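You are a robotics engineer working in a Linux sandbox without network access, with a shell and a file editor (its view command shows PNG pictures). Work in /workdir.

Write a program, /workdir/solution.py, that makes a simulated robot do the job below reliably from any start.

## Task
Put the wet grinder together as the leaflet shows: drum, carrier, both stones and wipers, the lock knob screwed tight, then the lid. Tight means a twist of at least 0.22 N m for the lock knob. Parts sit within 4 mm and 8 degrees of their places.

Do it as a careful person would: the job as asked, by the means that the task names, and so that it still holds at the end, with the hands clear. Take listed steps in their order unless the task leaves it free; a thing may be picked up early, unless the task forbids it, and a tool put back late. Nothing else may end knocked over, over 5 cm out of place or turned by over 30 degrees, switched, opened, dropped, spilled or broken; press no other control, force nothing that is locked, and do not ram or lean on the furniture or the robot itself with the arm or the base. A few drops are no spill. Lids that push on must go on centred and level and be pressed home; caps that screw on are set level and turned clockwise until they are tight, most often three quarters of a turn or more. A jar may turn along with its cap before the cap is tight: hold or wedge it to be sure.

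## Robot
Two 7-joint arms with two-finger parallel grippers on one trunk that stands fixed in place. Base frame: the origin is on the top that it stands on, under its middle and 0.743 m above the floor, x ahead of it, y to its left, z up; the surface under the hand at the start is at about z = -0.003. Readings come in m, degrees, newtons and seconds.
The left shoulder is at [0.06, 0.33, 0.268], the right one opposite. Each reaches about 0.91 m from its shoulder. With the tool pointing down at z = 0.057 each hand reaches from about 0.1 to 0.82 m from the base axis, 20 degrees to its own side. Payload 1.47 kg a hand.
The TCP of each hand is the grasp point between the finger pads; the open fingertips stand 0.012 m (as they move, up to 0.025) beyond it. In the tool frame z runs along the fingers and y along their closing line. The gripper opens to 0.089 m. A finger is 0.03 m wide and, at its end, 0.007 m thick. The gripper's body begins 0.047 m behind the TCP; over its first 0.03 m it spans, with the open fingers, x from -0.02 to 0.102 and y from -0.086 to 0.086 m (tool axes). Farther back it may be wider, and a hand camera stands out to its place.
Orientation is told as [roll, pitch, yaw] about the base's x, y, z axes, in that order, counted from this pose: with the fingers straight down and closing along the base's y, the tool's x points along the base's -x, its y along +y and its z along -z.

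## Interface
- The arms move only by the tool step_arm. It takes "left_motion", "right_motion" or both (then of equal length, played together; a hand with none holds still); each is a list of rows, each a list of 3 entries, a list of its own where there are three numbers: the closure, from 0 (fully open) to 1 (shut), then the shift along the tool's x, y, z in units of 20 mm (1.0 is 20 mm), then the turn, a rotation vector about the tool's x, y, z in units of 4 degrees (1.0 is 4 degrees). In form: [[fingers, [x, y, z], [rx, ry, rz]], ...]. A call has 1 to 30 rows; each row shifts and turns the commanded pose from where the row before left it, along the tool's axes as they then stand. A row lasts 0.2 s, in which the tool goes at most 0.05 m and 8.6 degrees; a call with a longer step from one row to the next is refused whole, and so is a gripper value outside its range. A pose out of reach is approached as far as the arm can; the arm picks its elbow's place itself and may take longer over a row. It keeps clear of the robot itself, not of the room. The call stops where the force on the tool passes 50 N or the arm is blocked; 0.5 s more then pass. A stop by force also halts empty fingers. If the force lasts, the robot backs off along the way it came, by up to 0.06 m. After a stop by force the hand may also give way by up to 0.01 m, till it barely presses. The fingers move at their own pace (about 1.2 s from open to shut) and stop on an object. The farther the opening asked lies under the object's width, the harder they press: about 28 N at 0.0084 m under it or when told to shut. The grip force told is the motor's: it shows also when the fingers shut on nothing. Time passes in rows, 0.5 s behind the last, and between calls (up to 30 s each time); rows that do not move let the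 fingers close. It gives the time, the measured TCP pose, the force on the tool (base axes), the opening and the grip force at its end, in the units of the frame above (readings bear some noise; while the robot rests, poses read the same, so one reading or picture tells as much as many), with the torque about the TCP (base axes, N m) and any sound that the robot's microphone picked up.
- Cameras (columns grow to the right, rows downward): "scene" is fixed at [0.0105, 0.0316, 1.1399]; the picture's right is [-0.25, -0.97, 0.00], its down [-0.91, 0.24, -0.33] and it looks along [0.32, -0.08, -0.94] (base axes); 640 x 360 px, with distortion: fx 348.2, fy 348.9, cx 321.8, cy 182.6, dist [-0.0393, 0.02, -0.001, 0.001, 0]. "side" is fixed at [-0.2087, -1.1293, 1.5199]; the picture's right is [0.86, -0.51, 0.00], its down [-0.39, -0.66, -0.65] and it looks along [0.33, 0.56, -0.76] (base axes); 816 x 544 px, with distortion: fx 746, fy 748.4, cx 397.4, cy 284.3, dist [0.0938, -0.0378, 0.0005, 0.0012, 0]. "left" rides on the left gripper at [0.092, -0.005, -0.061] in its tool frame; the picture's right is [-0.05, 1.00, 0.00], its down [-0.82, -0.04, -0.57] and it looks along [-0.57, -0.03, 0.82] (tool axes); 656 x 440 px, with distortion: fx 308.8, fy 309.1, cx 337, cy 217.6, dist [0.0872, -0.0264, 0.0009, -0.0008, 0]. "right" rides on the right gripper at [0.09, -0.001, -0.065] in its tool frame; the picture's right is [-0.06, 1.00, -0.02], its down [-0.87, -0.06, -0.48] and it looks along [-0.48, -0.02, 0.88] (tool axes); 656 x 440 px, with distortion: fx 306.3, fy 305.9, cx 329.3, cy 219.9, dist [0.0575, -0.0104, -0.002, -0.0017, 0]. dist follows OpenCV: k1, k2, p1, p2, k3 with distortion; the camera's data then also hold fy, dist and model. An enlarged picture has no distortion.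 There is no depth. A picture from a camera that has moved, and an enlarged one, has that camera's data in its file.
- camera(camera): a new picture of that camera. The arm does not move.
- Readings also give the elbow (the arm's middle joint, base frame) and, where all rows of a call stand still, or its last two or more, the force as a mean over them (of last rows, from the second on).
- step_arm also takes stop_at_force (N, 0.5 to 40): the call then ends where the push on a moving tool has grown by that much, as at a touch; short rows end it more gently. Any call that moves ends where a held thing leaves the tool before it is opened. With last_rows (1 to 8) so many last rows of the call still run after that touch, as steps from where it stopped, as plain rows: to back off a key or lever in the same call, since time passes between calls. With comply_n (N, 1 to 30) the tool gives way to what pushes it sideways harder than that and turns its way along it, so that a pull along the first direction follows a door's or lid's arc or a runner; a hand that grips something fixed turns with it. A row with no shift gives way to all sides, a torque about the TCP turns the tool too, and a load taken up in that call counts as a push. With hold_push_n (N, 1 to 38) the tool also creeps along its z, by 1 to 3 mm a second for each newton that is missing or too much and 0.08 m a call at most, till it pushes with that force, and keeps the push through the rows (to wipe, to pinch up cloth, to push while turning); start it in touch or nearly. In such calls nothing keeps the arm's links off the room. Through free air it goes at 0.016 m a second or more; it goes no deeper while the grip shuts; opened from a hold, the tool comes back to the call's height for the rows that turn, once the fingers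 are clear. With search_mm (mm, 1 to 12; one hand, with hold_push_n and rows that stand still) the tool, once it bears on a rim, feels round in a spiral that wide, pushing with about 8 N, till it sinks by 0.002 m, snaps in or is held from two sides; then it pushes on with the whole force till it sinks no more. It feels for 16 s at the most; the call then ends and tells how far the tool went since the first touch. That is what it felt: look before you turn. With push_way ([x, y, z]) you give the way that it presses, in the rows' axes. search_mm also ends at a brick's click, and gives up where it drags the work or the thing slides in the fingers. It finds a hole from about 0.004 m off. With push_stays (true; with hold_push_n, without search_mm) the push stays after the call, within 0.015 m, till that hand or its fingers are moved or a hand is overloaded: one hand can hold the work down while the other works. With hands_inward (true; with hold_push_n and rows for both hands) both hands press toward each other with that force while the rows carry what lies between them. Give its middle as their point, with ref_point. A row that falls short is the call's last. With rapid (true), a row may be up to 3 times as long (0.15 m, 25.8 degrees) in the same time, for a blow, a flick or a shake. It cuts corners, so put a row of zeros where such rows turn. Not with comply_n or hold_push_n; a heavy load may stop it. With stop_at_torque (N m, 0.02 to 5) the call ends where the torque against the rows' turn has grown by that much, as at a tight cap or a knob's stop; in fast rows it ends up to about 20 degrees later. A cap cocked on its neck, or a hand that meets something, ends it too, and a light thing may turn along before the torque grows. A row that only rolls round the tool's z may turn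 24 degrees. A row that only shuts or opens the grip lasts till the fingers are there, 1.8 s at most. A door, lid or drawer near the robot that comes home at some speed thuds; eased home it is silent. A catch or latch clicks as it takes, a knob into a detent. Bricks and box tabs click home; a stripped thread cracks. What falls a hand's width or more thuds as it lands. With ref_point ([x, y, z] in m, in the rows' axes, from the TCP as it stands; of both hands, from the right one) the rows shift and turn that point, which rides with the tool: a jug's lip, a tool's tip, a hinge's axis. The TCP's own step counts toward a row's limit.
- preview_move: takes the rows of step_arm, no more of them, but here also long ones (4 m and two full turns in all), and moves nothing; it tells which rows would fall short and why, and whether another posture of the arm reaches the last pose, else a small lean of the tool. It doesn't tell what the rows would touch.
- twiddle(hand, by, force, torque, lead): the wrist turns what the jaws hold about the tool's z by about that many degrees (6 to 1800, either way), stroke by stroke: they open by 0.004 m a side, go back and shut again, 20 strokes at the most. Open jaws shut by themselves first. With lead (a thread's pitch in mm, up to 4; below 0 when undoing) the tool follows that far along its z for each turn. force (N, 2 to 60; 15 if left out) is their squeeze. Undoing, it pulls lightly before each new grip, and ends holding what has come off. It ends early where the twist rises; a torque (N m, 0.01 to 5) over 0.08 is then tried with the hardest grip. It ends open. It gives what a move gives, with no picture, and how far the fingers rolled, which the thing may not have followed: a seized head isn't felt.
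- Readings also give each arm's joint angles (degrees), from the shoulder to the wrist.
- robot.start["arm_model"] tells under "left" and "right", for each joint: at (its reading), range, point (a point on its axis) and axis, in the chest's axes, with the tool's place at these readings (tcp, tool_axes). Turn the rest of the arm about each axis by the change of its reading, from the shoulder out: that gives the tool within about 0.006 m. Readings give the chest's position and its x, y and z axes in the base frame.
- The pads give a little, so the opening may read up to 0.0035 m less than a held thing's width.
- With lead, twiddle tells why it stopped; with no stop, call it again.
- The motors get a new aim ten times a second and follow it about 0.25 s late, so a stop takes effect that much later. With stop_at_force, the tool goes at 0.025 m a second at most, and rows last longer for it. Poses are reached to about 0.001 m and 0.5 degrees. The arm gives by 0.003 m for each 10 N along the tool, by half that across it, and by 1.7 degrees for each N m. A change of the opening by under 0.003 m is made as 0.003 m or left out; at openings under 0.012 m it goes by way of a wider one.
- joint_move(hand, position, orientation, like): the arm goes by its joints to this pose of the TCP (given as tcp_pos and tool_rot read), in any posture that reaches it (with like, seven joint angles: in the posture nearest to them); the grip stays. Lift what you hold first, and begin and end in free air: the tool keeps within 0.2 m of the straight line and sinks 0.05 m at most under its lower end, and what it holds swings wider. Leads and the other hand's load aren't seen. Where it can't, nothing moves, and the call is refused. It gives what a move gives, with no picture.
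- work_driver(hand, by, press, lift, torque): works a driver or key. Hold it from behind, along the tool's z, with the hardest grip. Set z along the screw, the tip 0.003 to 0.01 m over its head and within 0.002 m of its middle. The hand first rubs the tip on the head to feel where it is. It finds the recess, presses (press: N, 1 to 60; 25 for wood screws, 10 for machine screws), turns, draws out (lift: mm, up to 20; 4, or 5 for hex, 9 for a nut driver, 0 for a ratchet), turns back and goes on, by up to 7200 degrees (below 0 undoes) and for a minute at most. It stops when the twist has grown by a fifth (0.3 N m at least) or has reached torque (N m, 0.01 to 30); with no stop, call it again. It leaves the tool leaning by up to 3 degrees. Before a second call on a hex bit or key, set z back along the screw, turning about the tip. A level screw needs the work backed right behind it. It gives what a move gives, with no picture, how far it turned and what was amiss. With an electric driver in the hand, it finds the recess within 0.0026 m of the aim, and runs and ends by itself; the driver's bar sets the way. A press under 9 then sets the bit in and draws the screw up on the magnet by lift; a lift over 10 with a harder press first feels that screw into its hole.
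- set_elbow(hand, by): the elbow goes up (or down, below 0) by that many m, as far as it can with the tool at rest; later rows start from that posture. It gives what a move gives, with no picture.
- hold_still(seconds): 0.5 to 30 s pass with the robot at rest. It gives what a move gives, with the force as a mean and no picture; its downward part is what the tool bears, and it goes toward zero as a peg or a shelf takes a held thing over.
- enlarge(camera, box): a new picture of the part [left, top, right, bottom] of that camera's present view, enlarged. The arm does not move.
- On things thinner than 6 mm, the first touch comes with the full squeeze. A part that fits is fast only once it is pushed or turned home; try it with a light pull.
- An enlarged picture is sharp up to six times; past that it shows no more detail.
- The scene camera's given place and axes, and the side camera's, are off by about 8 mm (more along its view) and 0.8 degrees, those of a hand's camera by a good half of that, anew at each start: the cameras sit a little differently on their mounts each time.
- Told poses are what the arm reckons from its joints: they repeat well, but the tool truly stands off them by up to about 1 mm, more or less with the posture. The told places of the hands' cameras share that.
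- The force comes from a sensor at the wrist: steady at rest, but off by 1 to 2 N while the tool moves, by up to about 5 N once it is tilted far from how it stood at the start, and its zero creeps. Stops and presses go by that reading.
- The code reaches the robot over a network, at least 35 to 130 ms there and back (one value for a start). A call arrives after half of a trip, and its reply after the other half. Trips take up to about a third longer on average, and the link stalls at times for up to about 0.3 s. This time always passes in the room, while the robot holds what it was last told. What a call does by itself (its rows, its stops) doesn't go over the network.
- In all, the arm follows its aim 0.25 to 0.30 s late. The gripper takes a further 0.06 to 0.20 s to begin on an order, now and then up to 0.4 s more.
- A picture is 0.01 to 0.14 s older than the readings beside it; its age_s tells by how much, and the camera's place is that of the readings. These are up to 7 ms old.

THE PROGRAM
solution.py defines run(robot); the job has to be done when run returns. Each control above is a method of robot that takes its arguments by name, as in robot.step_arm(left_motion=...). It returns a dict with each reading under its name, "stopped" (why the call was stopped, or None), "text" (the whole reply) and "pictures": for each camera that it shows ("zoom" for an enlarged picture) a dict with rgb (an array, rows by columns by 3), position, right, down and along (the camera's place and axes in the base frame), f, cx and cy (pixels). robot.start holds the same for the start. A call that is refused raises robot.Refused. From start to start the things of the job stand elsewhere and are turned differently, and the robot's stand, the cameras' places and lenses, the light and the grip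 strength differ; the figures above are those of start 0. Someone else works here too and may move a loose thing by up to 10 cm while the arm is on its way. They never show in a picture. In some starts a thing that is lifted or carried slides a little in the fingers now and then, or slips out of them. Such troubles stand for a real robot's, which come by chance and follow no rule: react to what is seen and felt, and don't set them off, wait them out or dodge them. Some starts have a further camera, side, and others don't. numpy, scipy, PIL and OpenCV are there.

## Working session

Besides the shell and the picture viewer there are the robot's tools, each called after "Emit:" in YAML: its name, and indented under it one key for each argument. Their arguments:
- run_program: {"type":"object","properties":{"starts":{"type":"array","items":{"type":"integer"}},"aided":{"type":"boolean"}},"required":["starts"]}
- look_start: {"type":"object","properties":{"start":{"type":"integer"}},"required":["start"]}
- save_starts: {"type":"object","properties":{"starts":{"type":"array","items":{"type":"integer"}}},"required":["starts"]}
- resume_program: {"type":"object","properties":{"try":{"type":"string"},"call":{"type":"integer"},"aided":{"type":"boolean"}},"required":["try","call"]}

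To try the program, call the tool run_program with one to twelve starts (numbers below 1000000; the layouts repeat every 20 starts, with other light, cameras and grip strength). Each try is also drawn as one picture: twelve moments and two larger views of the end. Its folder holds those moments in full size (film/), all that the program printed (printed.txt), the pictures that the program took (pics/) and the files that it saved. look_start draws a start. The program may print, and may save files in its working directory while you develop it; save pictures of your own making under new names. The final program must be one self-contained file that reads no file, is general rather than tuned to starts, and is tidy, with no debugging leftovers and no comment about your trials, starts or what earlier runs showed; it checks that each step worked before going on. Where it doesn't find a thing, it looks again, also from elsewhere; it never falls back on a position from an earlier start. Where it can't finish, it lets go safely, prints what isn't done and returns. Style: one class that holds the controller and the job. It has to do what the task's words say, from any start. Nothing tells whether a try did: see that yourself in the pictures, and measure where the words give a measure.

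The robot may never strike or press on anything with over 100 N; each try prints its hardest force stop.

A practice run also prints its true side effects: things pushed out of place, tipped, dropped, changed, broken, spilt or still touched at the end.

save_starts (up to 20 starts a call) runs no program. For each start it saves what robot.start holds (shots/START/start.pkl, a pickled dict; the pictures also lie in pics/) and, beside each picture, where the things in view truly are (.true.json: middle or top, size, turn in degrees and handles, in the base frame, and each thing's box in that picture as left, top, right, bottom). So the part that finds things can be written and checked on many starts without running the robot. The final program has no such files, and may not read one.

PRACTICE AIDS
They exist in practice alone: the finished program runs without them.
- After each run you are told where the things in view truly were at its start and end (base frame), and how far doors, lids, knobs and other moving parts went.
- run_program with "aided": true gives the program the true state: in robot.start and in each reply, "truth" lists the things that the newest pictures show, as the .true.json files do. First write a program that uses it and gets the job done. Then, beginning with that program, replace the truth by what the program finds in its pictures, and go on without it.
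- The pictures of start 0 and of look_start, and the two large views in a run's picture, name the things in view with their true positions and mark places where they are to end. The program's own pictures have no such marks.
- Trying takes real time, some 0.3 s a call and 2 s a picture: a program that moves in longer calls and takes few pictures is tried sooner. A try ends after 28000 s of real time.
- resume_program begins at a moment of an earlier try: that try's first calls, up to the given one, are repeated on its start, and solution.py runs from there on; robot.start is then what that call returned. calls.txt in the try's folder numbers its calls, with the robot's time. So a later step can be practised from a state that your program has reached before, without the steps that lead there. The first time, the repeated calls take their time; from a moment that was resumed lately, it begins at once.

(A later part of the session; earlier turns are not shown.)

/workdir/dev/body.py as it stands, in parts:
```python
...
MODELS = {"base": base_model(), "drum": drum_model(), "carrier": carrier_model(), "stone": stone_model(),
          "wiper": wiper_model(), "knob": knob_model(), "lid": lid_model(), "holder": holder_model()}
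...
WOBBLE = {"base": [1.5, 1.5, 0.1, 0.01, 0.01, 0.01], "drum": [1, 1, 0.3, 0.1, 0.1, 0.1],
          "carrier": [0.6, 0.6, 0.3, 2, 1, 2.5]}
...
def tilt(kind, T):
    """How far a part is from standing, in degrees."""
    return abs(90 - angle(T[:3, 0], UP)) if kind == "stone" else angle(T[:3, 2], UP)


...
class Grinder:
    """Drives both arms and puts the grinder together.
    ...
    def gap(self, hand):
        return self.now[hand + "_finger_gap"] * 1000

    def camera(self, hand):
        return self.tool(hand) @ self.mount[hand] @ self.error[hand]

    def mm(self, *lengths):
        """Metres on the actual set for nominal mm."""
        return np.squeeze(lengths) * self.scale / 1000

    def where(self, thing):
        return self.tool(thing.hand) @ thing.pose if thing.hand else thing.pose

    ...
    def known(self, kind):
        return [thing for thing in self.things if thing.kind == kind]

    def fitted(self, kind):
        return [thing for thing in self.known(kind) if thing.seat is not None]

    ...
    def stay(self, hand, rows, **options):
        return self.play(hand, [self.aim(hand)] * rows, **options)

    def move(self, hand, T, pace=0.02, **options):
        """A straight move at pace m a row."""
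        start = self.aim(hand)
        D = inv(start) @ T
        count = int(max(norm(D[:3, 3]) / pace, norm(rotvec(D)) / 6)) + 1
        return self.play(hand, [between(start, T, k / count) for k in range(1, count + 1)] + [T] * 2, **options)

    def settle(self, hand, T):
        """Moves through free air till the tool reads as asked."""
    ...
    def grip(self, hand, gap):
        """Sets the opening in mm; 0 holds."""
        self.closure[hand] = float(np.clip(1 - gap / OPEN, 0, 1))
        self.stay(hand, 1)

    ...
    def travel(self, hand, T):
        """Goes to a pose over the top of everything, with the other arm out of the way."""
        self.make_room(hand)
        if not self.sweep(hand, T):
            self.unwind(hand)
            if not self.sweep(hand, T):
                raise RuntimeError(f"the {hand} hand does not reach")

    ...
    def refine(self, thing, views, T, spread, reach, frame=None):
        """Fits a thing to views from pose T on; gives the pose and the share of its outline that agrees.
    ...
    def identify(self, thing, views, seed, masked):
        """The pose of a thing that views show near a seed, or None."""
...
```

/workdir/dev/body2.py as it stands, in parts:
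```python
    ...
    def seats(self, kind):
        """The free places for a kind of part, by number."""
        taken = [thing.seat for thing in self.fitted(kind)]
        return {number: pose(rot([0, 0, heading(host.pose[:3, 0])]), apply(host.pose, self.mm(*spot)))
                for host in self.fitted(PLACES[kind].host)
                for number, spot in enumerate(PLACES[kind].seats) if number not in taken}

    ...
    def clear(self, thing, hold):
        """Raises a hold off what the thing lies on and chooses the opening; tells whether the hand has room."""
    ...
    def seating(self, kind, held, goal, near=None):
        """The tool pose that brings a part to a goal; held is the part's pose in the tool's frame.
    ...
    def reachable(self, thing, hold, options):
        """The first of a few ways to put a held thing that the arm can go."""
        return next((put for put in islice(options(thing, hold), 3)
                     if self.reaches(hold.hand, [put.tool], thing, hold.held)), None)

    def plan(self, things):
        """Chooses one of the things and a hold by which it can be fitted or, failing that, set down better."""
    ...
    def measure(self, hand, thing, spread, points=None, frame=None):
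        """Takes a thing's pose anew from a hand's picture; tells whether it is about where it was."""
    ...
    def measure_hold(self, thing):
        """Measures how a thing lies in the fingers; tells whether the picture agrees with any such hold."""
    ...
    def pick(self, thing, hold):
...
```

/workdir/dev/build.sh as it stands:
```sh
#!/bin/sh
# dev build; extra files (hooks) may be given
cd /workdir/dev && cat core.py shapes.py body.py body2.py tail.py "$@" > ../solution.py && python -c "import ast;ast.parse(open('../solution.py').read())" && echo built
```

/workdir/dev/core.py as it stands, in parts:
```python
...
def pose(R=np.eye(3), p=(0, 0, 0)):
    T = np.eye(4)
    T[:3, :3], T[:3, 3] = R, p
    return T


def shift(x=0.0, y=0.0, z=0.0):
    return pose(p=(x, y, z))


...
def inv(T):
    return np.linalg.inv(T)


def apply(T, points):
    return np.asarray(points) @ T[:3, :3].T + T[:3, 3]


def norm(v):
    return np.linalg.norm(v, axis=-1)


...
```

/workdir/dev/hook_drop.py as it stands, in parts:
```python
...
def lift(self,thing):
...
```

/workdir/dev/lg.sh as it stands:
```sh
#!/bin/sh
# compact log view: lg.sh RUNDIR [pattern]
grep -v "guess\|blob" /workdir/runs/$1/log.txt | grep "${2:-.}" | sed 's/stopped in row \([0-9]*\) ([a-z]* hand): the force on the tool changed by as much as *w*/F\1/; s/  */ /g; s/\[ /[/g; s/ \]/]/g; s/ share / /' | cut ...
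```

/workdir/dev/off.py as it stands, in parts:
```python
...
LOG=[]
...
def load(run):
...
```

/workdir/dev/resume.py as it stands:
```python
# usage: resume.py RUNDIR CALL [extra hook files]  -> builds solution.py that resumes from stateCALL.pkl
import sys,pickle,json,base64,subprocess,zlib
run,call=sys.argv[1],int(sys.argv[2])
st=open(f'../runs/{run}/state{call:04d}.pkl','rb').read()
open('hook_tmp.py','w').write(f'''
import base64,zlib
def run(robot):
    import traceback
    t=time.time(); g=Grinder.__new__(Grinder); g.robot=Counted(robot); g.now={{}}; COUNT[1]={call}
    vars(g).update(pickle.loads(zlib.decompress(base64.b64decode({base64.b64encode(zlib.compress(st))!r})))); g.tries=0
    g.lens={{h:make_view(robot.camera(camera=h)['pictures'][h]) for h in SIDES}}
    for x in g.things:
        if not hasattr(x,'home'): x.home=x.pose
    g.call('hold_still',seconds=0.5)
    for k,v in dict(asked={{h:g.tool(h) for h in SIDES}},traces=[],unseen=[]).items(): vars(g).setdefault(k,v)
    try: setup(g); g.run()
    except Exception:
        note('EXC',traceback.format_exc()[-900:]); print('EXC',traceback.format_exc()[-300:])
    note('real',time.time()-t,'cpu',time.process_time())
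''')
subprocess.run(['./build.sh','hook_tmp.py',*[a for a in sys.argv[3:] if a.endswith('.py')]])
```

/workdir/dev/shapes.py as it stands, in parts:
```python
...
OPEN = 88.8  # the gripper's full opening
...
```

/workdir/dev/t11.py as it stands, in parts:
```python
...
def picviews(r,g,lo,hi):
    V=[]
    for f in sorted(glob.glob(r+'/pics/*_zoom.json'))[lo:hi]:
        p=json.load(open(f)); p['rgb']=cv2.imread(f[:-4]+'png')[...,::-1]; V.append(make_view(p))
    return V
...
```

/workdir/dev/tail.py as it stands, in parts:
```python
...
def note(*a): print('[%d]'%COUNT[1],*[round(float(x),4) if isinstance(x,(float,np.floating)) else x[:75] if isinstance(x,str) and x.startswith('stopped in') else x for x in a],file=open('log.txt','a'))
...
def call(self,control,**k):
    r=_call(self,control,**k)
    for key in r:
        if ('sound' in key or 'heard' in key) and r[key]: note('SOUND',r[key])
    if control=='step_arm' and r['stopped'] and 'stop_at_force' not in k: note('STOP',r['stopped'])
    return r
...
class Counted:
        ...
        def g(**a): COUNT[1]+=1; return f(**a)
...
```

```bash
cd /workdir/dev && ./lg.sh 028_start5 . 130 | sed -n '/DEVDROP wiper/,$p' | grep -v "== install\|rejected\|found lid\|found knob" | head -48; ./lg.sh 028_start5 STOP; ./lg.sh 028_start5 . 130 | grep -B6 "carrier slipped"; ./lg.sh 028_start3 . 130 | grep -v SOUND | grep -B5 "wiper slipped" | grep "plan\|hold\|grip"
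```

```text
[629] DEVDROP wiper 0.2034 [201.8 329.2 302.8]
[629] MISHAP dev drop of the wiper
[659] v071 found wiper 0.88 [213.41 352.57 26.66 85.48 110.94]
[712] v076 found wiper 0.66 [179.57 373.69 82.13 4.28 101.44]
[714] plan wiper left puts 2.5433 13.3455 29.3455 [0.13 19.94 0.09 170.81 -1.37 18.73]
[717] v077 measure wiper 0.32 [-1.8 -0.88 0.37 1.92 0.38 -1.59]
[717] MISHAP the wiper is no longer where it was
[725] v078 found wiper 0.88 [213.38 352.74 26.75 85.34 110.92]
[857] v091 found wiper 0.70 [179.22 366.94 94.51 2.87 103.24]
[859] plan wiper left puts 2.5383 13.3455 29.3455 [0.13 16.96 0.11 176.25 1.18 17.96]
[862] v092 measure wiper 0.69 [0.68 0.96 -0.25 -0.21 -0.09 -1.73]
[866] grip 13.4 13.3455 20.7 [0.6, -0.2, 0.6]
[867] v093 hold wiper 0.97 [0.01 0.08 0.29 -1.17 1.62 -0.04]
[868] lifted 13.4 [0.4, -0.2, 0.5] None
[870] SOUND thud
[870] STOP stopped in row 27 (left hand): the held thing left the tool; the commanded 
[870] MISHAP stopped in row 27 (left hand): the held thing left the tool; the commanded 
[895] v096 found wiper 0.94 [212.83 353.13 26.16 85.45 110.99]
[942] v100 found wiper 0.80 [291.86 115.05 3.87 86.69 112.21]
[944] plan wiper left rests 17.8872 24.8289 40.8289 [0.33 -29.67 0.03 73.23 -5.64 -7.18]
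[947] v101 measure wiper 0.89 [0.9 0.58 -1.96 -0.85 0.84 0.12]
[951] grip 0.0 24.8289 15.0 [0.8, 0.9, 2.3]
[953] MISHAP the fingers missed the wiper
[961] v102 found wiper 0.93 [213.04 353.03 26.69 84.85 110.87]
[984] v105 found wiper 0.91 [289.43 117.56 3.42 86.98 5.64]
[992] dragged [0.5 0.87 0.] [0.52 62.92 0.03 207.08 0.76 14.98] [-1.1, -1.1, 3.8]
[993] MISHAP the wiper could not be taken where it lay
[1018] v108 found wiper 0.97 [212.95 353.44 27.35 85.12 111.]
[1026] v109 found wiper 0.89 [289.75 119.52 3.07 86.96 15.81]
[1032] dragged [0.97 0.26 0.] [0.15 8.3 0.07 171.7 -1.75 14.9] [0.5, -0.2, 0.6]
[1033] MISHAP the wiper could not be taken where it lay
[1042] v110 found wiper 0.86 [289.96 119.89 2.38 86.84 -5.99]
[1065] v113 found wiper 0.90 [210.53 351.77 26.82 84.9 110.53]
[1071] dragged [0.97 0.26 0.] [0.15 7.82 0.07 172.18 -1.87 14.88] [0.8, 0.0, 0.7]
[1072] MISHAP the wiper could not be taken where it lay
[1095] v116 found wiper 0.86 [289.86 119.65 2.9 86.87 -9.49]
[1103] v117 found wiper 0.92 [206.71 350.02 26.56 84.36 110.13]
[1110] dragged [0.71 0.71 0.] [0.3 -39.94 0.04 249.94 0. 0.] [0.1, -0.4, 4.2]
[1111] MISHAP the wiper could not be taken where it lay
[1144] v121 found wiper 0.87 [319.03 148.16 3.03 86.57 21.67]
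[1185] v124 found wiper 0.97 [206.91 350.27 27.31 84.18 110.35]
[1191] dragged [0.97 0.26 0.] [0.15 8.24 0.07 171.76 -1.77 14.9] [1.0, 0.4, 0.5]
[1192] MISHAP the wiper could not be taken where it lay
[1202] v125 found wiper 0.95 [318.95 147.84 3.18 86.76 45.9]
[1222] v128 found wiper 0.89 [205.77 349.42 27.62 83.69 109.]
[1229] dragged [0.26 0.97 0.] [0.32 -32.85 0.03 212.85 -14.28 -4.6] [-1.0, -1.2, 6.5]
[1230] MISHAP the wiper could not be taken where it lay
[1239] v129 found wiper 0.96 [205.81 349.1 26.56 84.41 108.82]
[870] STOP stopped in row 27 (left hand): the held thing left the tool; the commanded 
[298] == install carrier try 2 cpu 142
[302] plan carrier right puts 0.2111 24.8289 40.8289 [0.28 28.3 0.09 184.35 0. 0.]
[305] v029 measure carrier 0.93 [-0.35 -0.1 -0.35 -0.05 0.03 -0.05]
[310] grip 25.0 24.8289 20.7 [-0.3, 0.2, 0.0]
[311] v030 hold carrier 0.93 [0.02 -0.02 0.18 -0.03 -0.03 0.01]
[312] lifted 0.0 [-0.1, 0.3, -0.3] stopped in row 8 (right hand): the held thing left the tool; the commanded 
[313] MISHAP the carrier slipped out of the fingers
[701] plan wiper left puts 4.0765 13.8693 21.8693 [0.34 26.42 0.11 141.92 5.33 18.88]
[708] grip 14.9 13.8693 28.1 [0.9, 1.2, 0.3]
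[709] v085 hold wiper 0.68 [-4.65 -0.11 6.55 -0.02 -5.7 0.2]
[896] plan wiper left puts 13.6878 35.802 43.802 [0.41 36.89 0.03 297.45 -33.34 -5.43]
[904] grip 36.4 35.802 27.9 [0.2, 0.1, 0.5]
[905] v108 hold wiper 0.70 [2.07 -0.05 -2.43 -0.05 12.59 0.07]
```

```bash
cd /workdir/dev && for r in ../runs/01[47]_start*; do n=$(grep "pressed" $r/log.txt | tail -1 | sed 's/^\[\([0-9]*\)\].*/\1/'); [ -n "$n" ] && sed -n "${n},$((n+1))p" $r/calls.txt | awk 'NR==1{a=$2} NR==2{printf "%.1f ", $2-a}'; done; echo; ls ../runs/028_start9 | grep -v "^v[0-9]\|^d[0-9]\|^state"; tail -3 ../runs/028_start9/printed.txt; python - <<'EOF'
import off
from off import *
d=pickle.load(open('../runs/028_start9/d096.pkl','rb')); print(d['now']['right_tool_rot'],d['now']['right_tcp_pos'],d['T'][:3,3],d['state']['scale'])
EOF
grep -n "limit\|50" ../runs/028_start5/log.txt | grep -i "limit" | cut -c1-200
```

```text
1.9 1.8 1.8 2.0 1.4 1.4 1.7 1.4 2.2 1.8 2.0 2.4 1.5 1.7 
calls.txt
film
film.png
log.txt
pics
printed.txt
solution.py
Trying again: the lid is no longer where it was
Trying again: the lid is no longer where it was
Not fitted: lid
[-0.4, 0.0, -145.3] [0.3022, 0.0783, 0.2696] [0.3  0.08 0.07] 1.12802754659094
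```

```bash
cd /workdir/dev && sed -i "s/if control=='step_arm' and r\['stopped'\] and 'stop_at_force' not in k: note('STOP',r\['stopped'\])/if control=='step_arm' and r['stopped'] and ('stop_at_force' not in k or 'limit' in r['stopped']): note('STOP',r['stopped'][8:140])/" tail.py && grep -c "8:140" tail.py && cat > hook_exp.py <<'EOF'
def setup(g):
    lid,hold=g.plan(g.known('lid')); h=hold.hand; g.pick(lid,hold); g.lift(lid)
    put=g.reachable(lid,hold,g.puts); g.travel(h,shift(z=.022)@put.tool)
    def tr():
        t={x['name']:np.array(x['centre'])*1000 for x in g.robot.camera(camera=h)['truth']}
        return t['grinder lid']-t['grinder drum']
    drum=g.fitted('drum')[0]
    def F(): return np.array(g.now[h+'_contact_force']),np.array(g.now[h+'_moment'])
    for off in ((0,0),(-1.5,-1.5),(1.5,1.5),(-2,2),(2,-2),(-2.5,-2.5),(3,3)):
        g.measure_hold(lid); drum.pose=drum.home
        g.measure(h,drum,WOBBLE['drum'],None,drum.pose@shift(z=g.mm(72)))
        goal=g.seats('lid')[0]; T=shift(*np.array(off)/1000)@g.seating('lid',lid.pose,goal,put.tool)
        def E(): return (g.where(lid)-goal)[:3,3]*1000
        g.settle(h,shift(z=.022)@T); note('X hover',off,E(),tr(),*F())
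        st=g.move(h,shift(z=-.003)@T,.002,stop_at_force=6); note('X low',bool(st),E(),tr(),*F())
        if E()[2]<3.3:
            g.stay(h,8,hold_push_n=15); note('X press',E(),tr(),*F())
            g.grip(h,hold.width+4); note('X open',g.gap(h),tr())
            g.grip(h,0)
        g.move(h,shift(z=.022)@T,.005)
    raise SystemError
EOF
python resume.py 017_start132 317 hook_exp.py; python -c "
import json,glob;print(json.load(open(glob.glob('../shots/0/pics/*.true.json')[0])).__repr__()[:300])"
```

```text
1
built
{'time_s': 0.0, 'things': [{'name': 'wet grinder base', 'centre': [0.37, -0.07, 0.086], 'size': [0.198, 0.312, 0.178], 'yaw': -80.0, 'tilt': 0, 'foot_top_z': [-0.003, 0.175], 'box': [318, 238, 438, 339]}, {'name': 'grinder drum', 'centre': [0.46, 0.227, 0.05], 'size': [0.179, 0.179, 0.106], 'yaw': -
```

Emit:
resume_program:
  try: "017_start132"
  call: 317
  aided: true

```text
start 132: the program ran to its end; ended at 919 s after 97 calls; force stops 0; side effects: wg lid is still touched; picture: runs/029_start132/film.png
truly, at the start (base frame, m): wet grinder base middle [0.364, -0.136, 0.094], turned -80.0 degrees; grinder drum middle [0.391, 0.154, 0.052], turned -93.0 degrees; roller carrier middle [0.252, -0.433, 0.037], turned -84.0 degrees; roller stone middle [0.097, 0.085, 0.031], turned -179.0 degrees; roller stone middle [0.112, -0.008, 0.031], turned 6.0 degrees; batter wiper middle [0.099, 0.232, 0.052], turned 100.0 degrees; batter wiper middle [0.099, 0.162, 0.052], turned 94.0 degrees; grinder lid middle [0.464, -0.475, 0.017], turned -76.0 degrees; lock knob middle [0.326, -0.574, 0.003], turned -85.0 degrees; roller holder middle [0.104, 0.098, 0.012], turned -86.0 degrees
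truly, at the end (base frame, m): wet grinder base middle [0.364, -0.136, 0.094], turned -80.0 degrees; grinder drum middle [0.301, -0.147, 0.136], turned -121.0 degrees; roller carrier middle [0.299, -0.147, 0.137], turned -83.0 degrees; roller stone middle [0.305, -0.198, 0.114], turned -83.0 degrees; roller stone middle [0.292, -0.096, 0.114], turned 97.0 degrees; batter wiper middle [0.233, -0.156, 0.14], turned -84.0 degrees; grinder lid middle [0.303, -0.144, 0.229], turned -41.0 degrees; lock knob middle [0.299, -0.147, 0.196], turned 159.0 degrees; roller holder middle [0.104, 0.098, 0.012], turned -86.0 degrees
EXC Traceback (most recent call last):
  File "solution.py", line 1572, in run
    try: setup(g); g.run()
         ~~~~~^^^
  File "solution.py", line 1596, in setup
    raise SystemError
SystemError
```

```bash
cd /workdir/dev && ./lg.sh 029_start132 "X \|drum\|STOP\|SOUND" 150 | head -42
```

```text
[333] v003 measure drum 0.59 [1.51 -0.3 0.98 -0.1 -0.03 -0.01]
[335] X hover (0, 0) [0.27 0.31 22.24] [0. 0. 104.] [-0.2 -0.4 -1.2] [0.06 -0.01 -0.03]
[337] X low False [0.57 0.47 -1.46] [0. 0. 81.] [-0.3 -0.4 2.2] [0.04 -0.22 -0.09]
[339] X press [0.71 0.81 -1.46] [0. 1. 81.] [-6.1 -4.8 15.] [-0.01 0.05 0.03]
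[341] X open 30.5 [0. 0. 81.]
[345] v005 measure drum 0.47 [1.6 -0.2 1.05 -0.11 -0.02 -0.]
[347] X hover (-1.5, -1.5) [-0.89 -1.67 21.41] [-3. -2. 103.] [-0.1 -0.6 -1.2] [0.1 0.01 -0.04]
[349] X low True [0.11 -0.62 0.22] [-2. -1. 82.] [-0.2 -0.3 -0.9] [0.09 -0.07 -0.03]
[351] X press [2.13 0.94 -0.68] [0. 1. 81.] [-2.3 -1.7 13.4] [0.11 0. -0.01]
[353] X open 30.5 [0. 1. 81.]
[357] v007 measure drum 0.52 [1.58 -0.42 1.1 -0.09 -0. -0.01]
[359] X hover (1.5, 1.5) [0.73 1.85 21.85] [0. 2. 103.] [-0.4 -0.4 -1.3] [0.05 -0.04 -0.05]
[361] X low True [1.67 0.82 -0.15] [1. 1. 81.] [-1.1 -1.2 0.4] [0.14 -0.08 0.01]
[363] X press [1.67 0.82 -0.15] [0. 1. 81.] [-5.4 -4.4 12.2] [-0.03 0.13 -0.04]
[365] X open 30.5 [0. 1. 81.]
[369] v009 measure drum 0.47 [1.19 -0.17 0.85 -0.1 -0.01 -0.01]
[371] X hover (-2, 2) [-1.45 1.58 21.61] [-3. 1. 103.] [-0.4 -0.6 -1.4] [0.1 -0.04 -0.06]
[373] X low True [-1.05 1.52 2.91] [-2. 1. 84.] [-0.4 -0.7 -1.2] [0.09 -0.06 -0.05]
[375] X press [0.59 1.23 -0.49] [0. 1. 81.] [-0.8 -6.7 13.8] [-0.08 0.12 -0.08]
[377] X open 30.5 [0. 1. 81.]
[381] v011 measure drum 0.49 [1.16 -0.15 1.09 -0.08 0.01 -0.01]
[384] X hover (2, -2) [1.35 -2.44 21.52] [1. -2. 103.] [-0.6 -0.5 -1.4] [0.08 -0.08 -0.05]
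[386] X low True [1.68 -0.87 -0.28] [1. -1. 81.] [-1. -0.4 1.6] [0.06 0.17 0.03]
[388] X press [2.02 -0.27 -0.28] [1. 0. 81.] [-5.9 -4. 13.7] [0.03 0.13 -0.15]
[390] X open 30.5 [1. 0. 81.]
[394] v013 measure drum 0.49 [1.13 -0.03 0.96 -0.09 -0.03 -0.01]
[396] X hover (-2.5, -2.5) [-2.27 -2.99 21.29] [-3. -3. 102.] [-0.4 -0.6 -1.2] [0.09 -0.05 -0.06]
[398] X low True [-1.81 -2.16 3.79] [-2. -3. 85.] [0.4 -0.4 0.6] [0.09 0.02 -0.04]
[401] v015 measure drum 0.54 [1.13 0.15 1.03 -0.08 -0.01 -0.01]
[404] X hover (3, 3) [3.05 3.14 22.17] [2. 3. 103.] [-0.3 -0.7 -1.3] [0.1 -0.04 -0.04]
[406] X low True [2.21 2.64 3.27] [2. 3. 84.] [-0.8 -1.6 -0.5] [0. -0.04 -0.07]
[408] X press [3.05 2.79 2.67] [1. 3. 84.] [-8.9 -9.2 12.6] [-0.01 0.07 -0.02]
[410] X open 30.5 [0. 1. 81.]
```

```bash
cd /workdir/dev && cat > t14.py <<'EOF'
import off,json
from off import *
from t11 import picviews
R='../runs/028_start9'
def ld(n,R=R):
    d=pickle.load(open(f'{R}/d{n:03d}.pkl','rb')); g=Grinder.__new__(Grinder); vars(g).update(d['state']); g.now=d['now']
    for v in d['views']: v.image=cv2.GaussianBlur(np.sqrt(v.rgb.astype(np.float32)/255),(0,0),0.8)
    return g,d
if __name__=='__main__':
  m=MODELS['lid']; w0=m.weight.copy(); rim=norm(m.points[:,:2])>.05
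  for w in (1,.3,.1,.03):
    m.weight=w0*np.where(rim,w,1); print('w',w)
    g,d=ld(96); g.now=dict(g.now); V=picviews(R,g,0,999); k=[i for i,v in enumerate(V) if norm((v.told-d['views'][0].told)[:3,3])<1e-4][-1]+1
    v=V[k]; v.hand='right'; v.gap=OPEN; v.tool=v.told@inv(g.mount['right']); lid=g.load('right'); lid.hand=None; lid.pose=goal=g.seats('lid')[0]
    T,s=g.refine(lid,[v],goal,[2,2,2,1,1,2],5); print('  after',(T-goal)[:3,3]*1000,'%.1f %.2f'%(tilt('lid',T),s),goal[:3,3]*1000)
    for n in (98,100,102):
        g,d=ld(n); LOG.clear(); T=g.identify(d['thing'],d['views'],apply(goal,g.mm(0,0,37)),('lid',))
        if T is None: print('  none'); continue
        sh=max(l[4] for l in LOG if l[0]=='guess')
        g,d=ld(n+1); U,s=g.refine(d['thing'],d['views'],T,[3,3,.4,.3,.3,3],5)
        print('  found',T[:3,3]*1000,'%.1f %.2f'%(tilt('lid',T),sh),'meas',U[:3,3]*1000,'%.2f'%s)
EOF
python t14.py
```

```text
w 1
  after [-1.27 -2.39 -5.89] 0.3 0.73 [304.22  78.63 185.47]
  found [309.66  82.93 189.67] 0.0 0.63 meas [311.14  84.65 190.85] 0.38
  found [309.69  83.57 190.35] 0.0 0.64 meas [308.89  83.3  189.92] 0.23
  found [309.66  83.6  190.24] 0.0 0.63 meas [310.85  84.68 191.13] 0.43
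w 0.3
  after [ 1.08  0.66 -3.17] 1.3 0.42 [304.22  78.63 185.47]
  found [309.65  82.88 189.12] 0.0 0.68 meas [309.38  82.1  189.08] 0.35
  found [309.77  83.55 189.68] 3.0 0.69 meas [309.86  83.93 189.25] 0.61
  found [310.16  83.8  188.81] 3.8 0.71 meas [310.85  84.1  188.  ] 0.72
w 0.1
  after [2.61 1.36 0.22] 0.3 0.49 [304.22  78.63 185.47]
  found [309.69  82.82 188.85] 0.0 0.74 meas [308.78  81.   188.91] 0.49
  found [310.43  83.89 188.71] 4.3 0.76 meas [310.88  84.68 188.18] 0.85
  found [310.53  83.98 188.28] 4.3 0.73 meas [310.82  84.1  187.99] 0.80
w 0.03
  after [2.6  1.49 0.42] 0.3 0.54 [304.22  78.63 185.47]
  found [309.76  82.72 188.73] 0.0 0.78 meas [308.77  81.17 188.72] 0.53
  found [310.69  84.16 188.9 ] 4.8 0.79 meas [310.75  84.79 188.58] 0.83
  found [310.67  84.09 188.36] 4.5 0.78 meas [310.82  84.1  188.17] 0.81
```

```bash
cd /workdir; wc -l dev/*.py; cat dev/build.sh
```

```text
   659 dev/body.py
   434 dev/body2.py
   387 dev/body2_v2.py
   392 dev/body2_v3.py
   487 dev/body_v1.py
   570 dev/body_v2.py
   609 dev/body_v3.py
    16 dev/c1.py
    91 dev/collect_tail.py
   316 dev/core.py
   254 dev/core_ij.py
   254 dev/core_v1.py
     2 dev/det.py
    69 dev/dv.py
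    69 dev/dv_ij.py
     7 dev/ed.py
    23 dev/g_car.py
    35 dev/g_fing.py
    14 dev/g_grip.py
    50 dev/g_left.py
    28 dev/g_left2.py
    13 dev/hook_cmd.py
    21 dev/hook_drop.py
    21 dev/hook_exp.py
    15 dev/hook_tmp.py
    31 dev/j1.py
    42 dev/j2.py
    24 dev/j3.py
    14 dev/j4.py
    15 dev/lay.py
    39 dev/lib0.py
    49 dev/mc.py
    17 dev/mont.py
    39 dev/off.py
    26 dev/probe.py
    21 dev/resume.py
    78 dev/shape.py
   100 dev/shapes.py
    90 dev/shapes_v1.py
    11 dev/showdata.py
    12 dev/t1.py
     9 dev/t10.py
    23 dev/t11.py
    14 dev/t12.py
    15 dev/t13.py
    21 dev/t14.py
     6 dev/t2.py
     4 dev/t3.py
     8 dev/t4.py
    14 dev/t5.py
    17 dev/t6.py
    10 dev/t7.py
    17 dev/t8.py
    13 dev/t9.py
    21 dev/tab.py
    51 dev/tail.py
    58 dev/tail0.py
   113 dev/vis.py
  5858 total
#!/bin/sh
# dev build; extra files (hooks) may be given
cd /workdir/dev && cat core.py shapes.py body.py body2.py tail.py "$@" > ../solution.py && python -c "import ast;ast.parse(open('../solution.py').read())" && echo built
```

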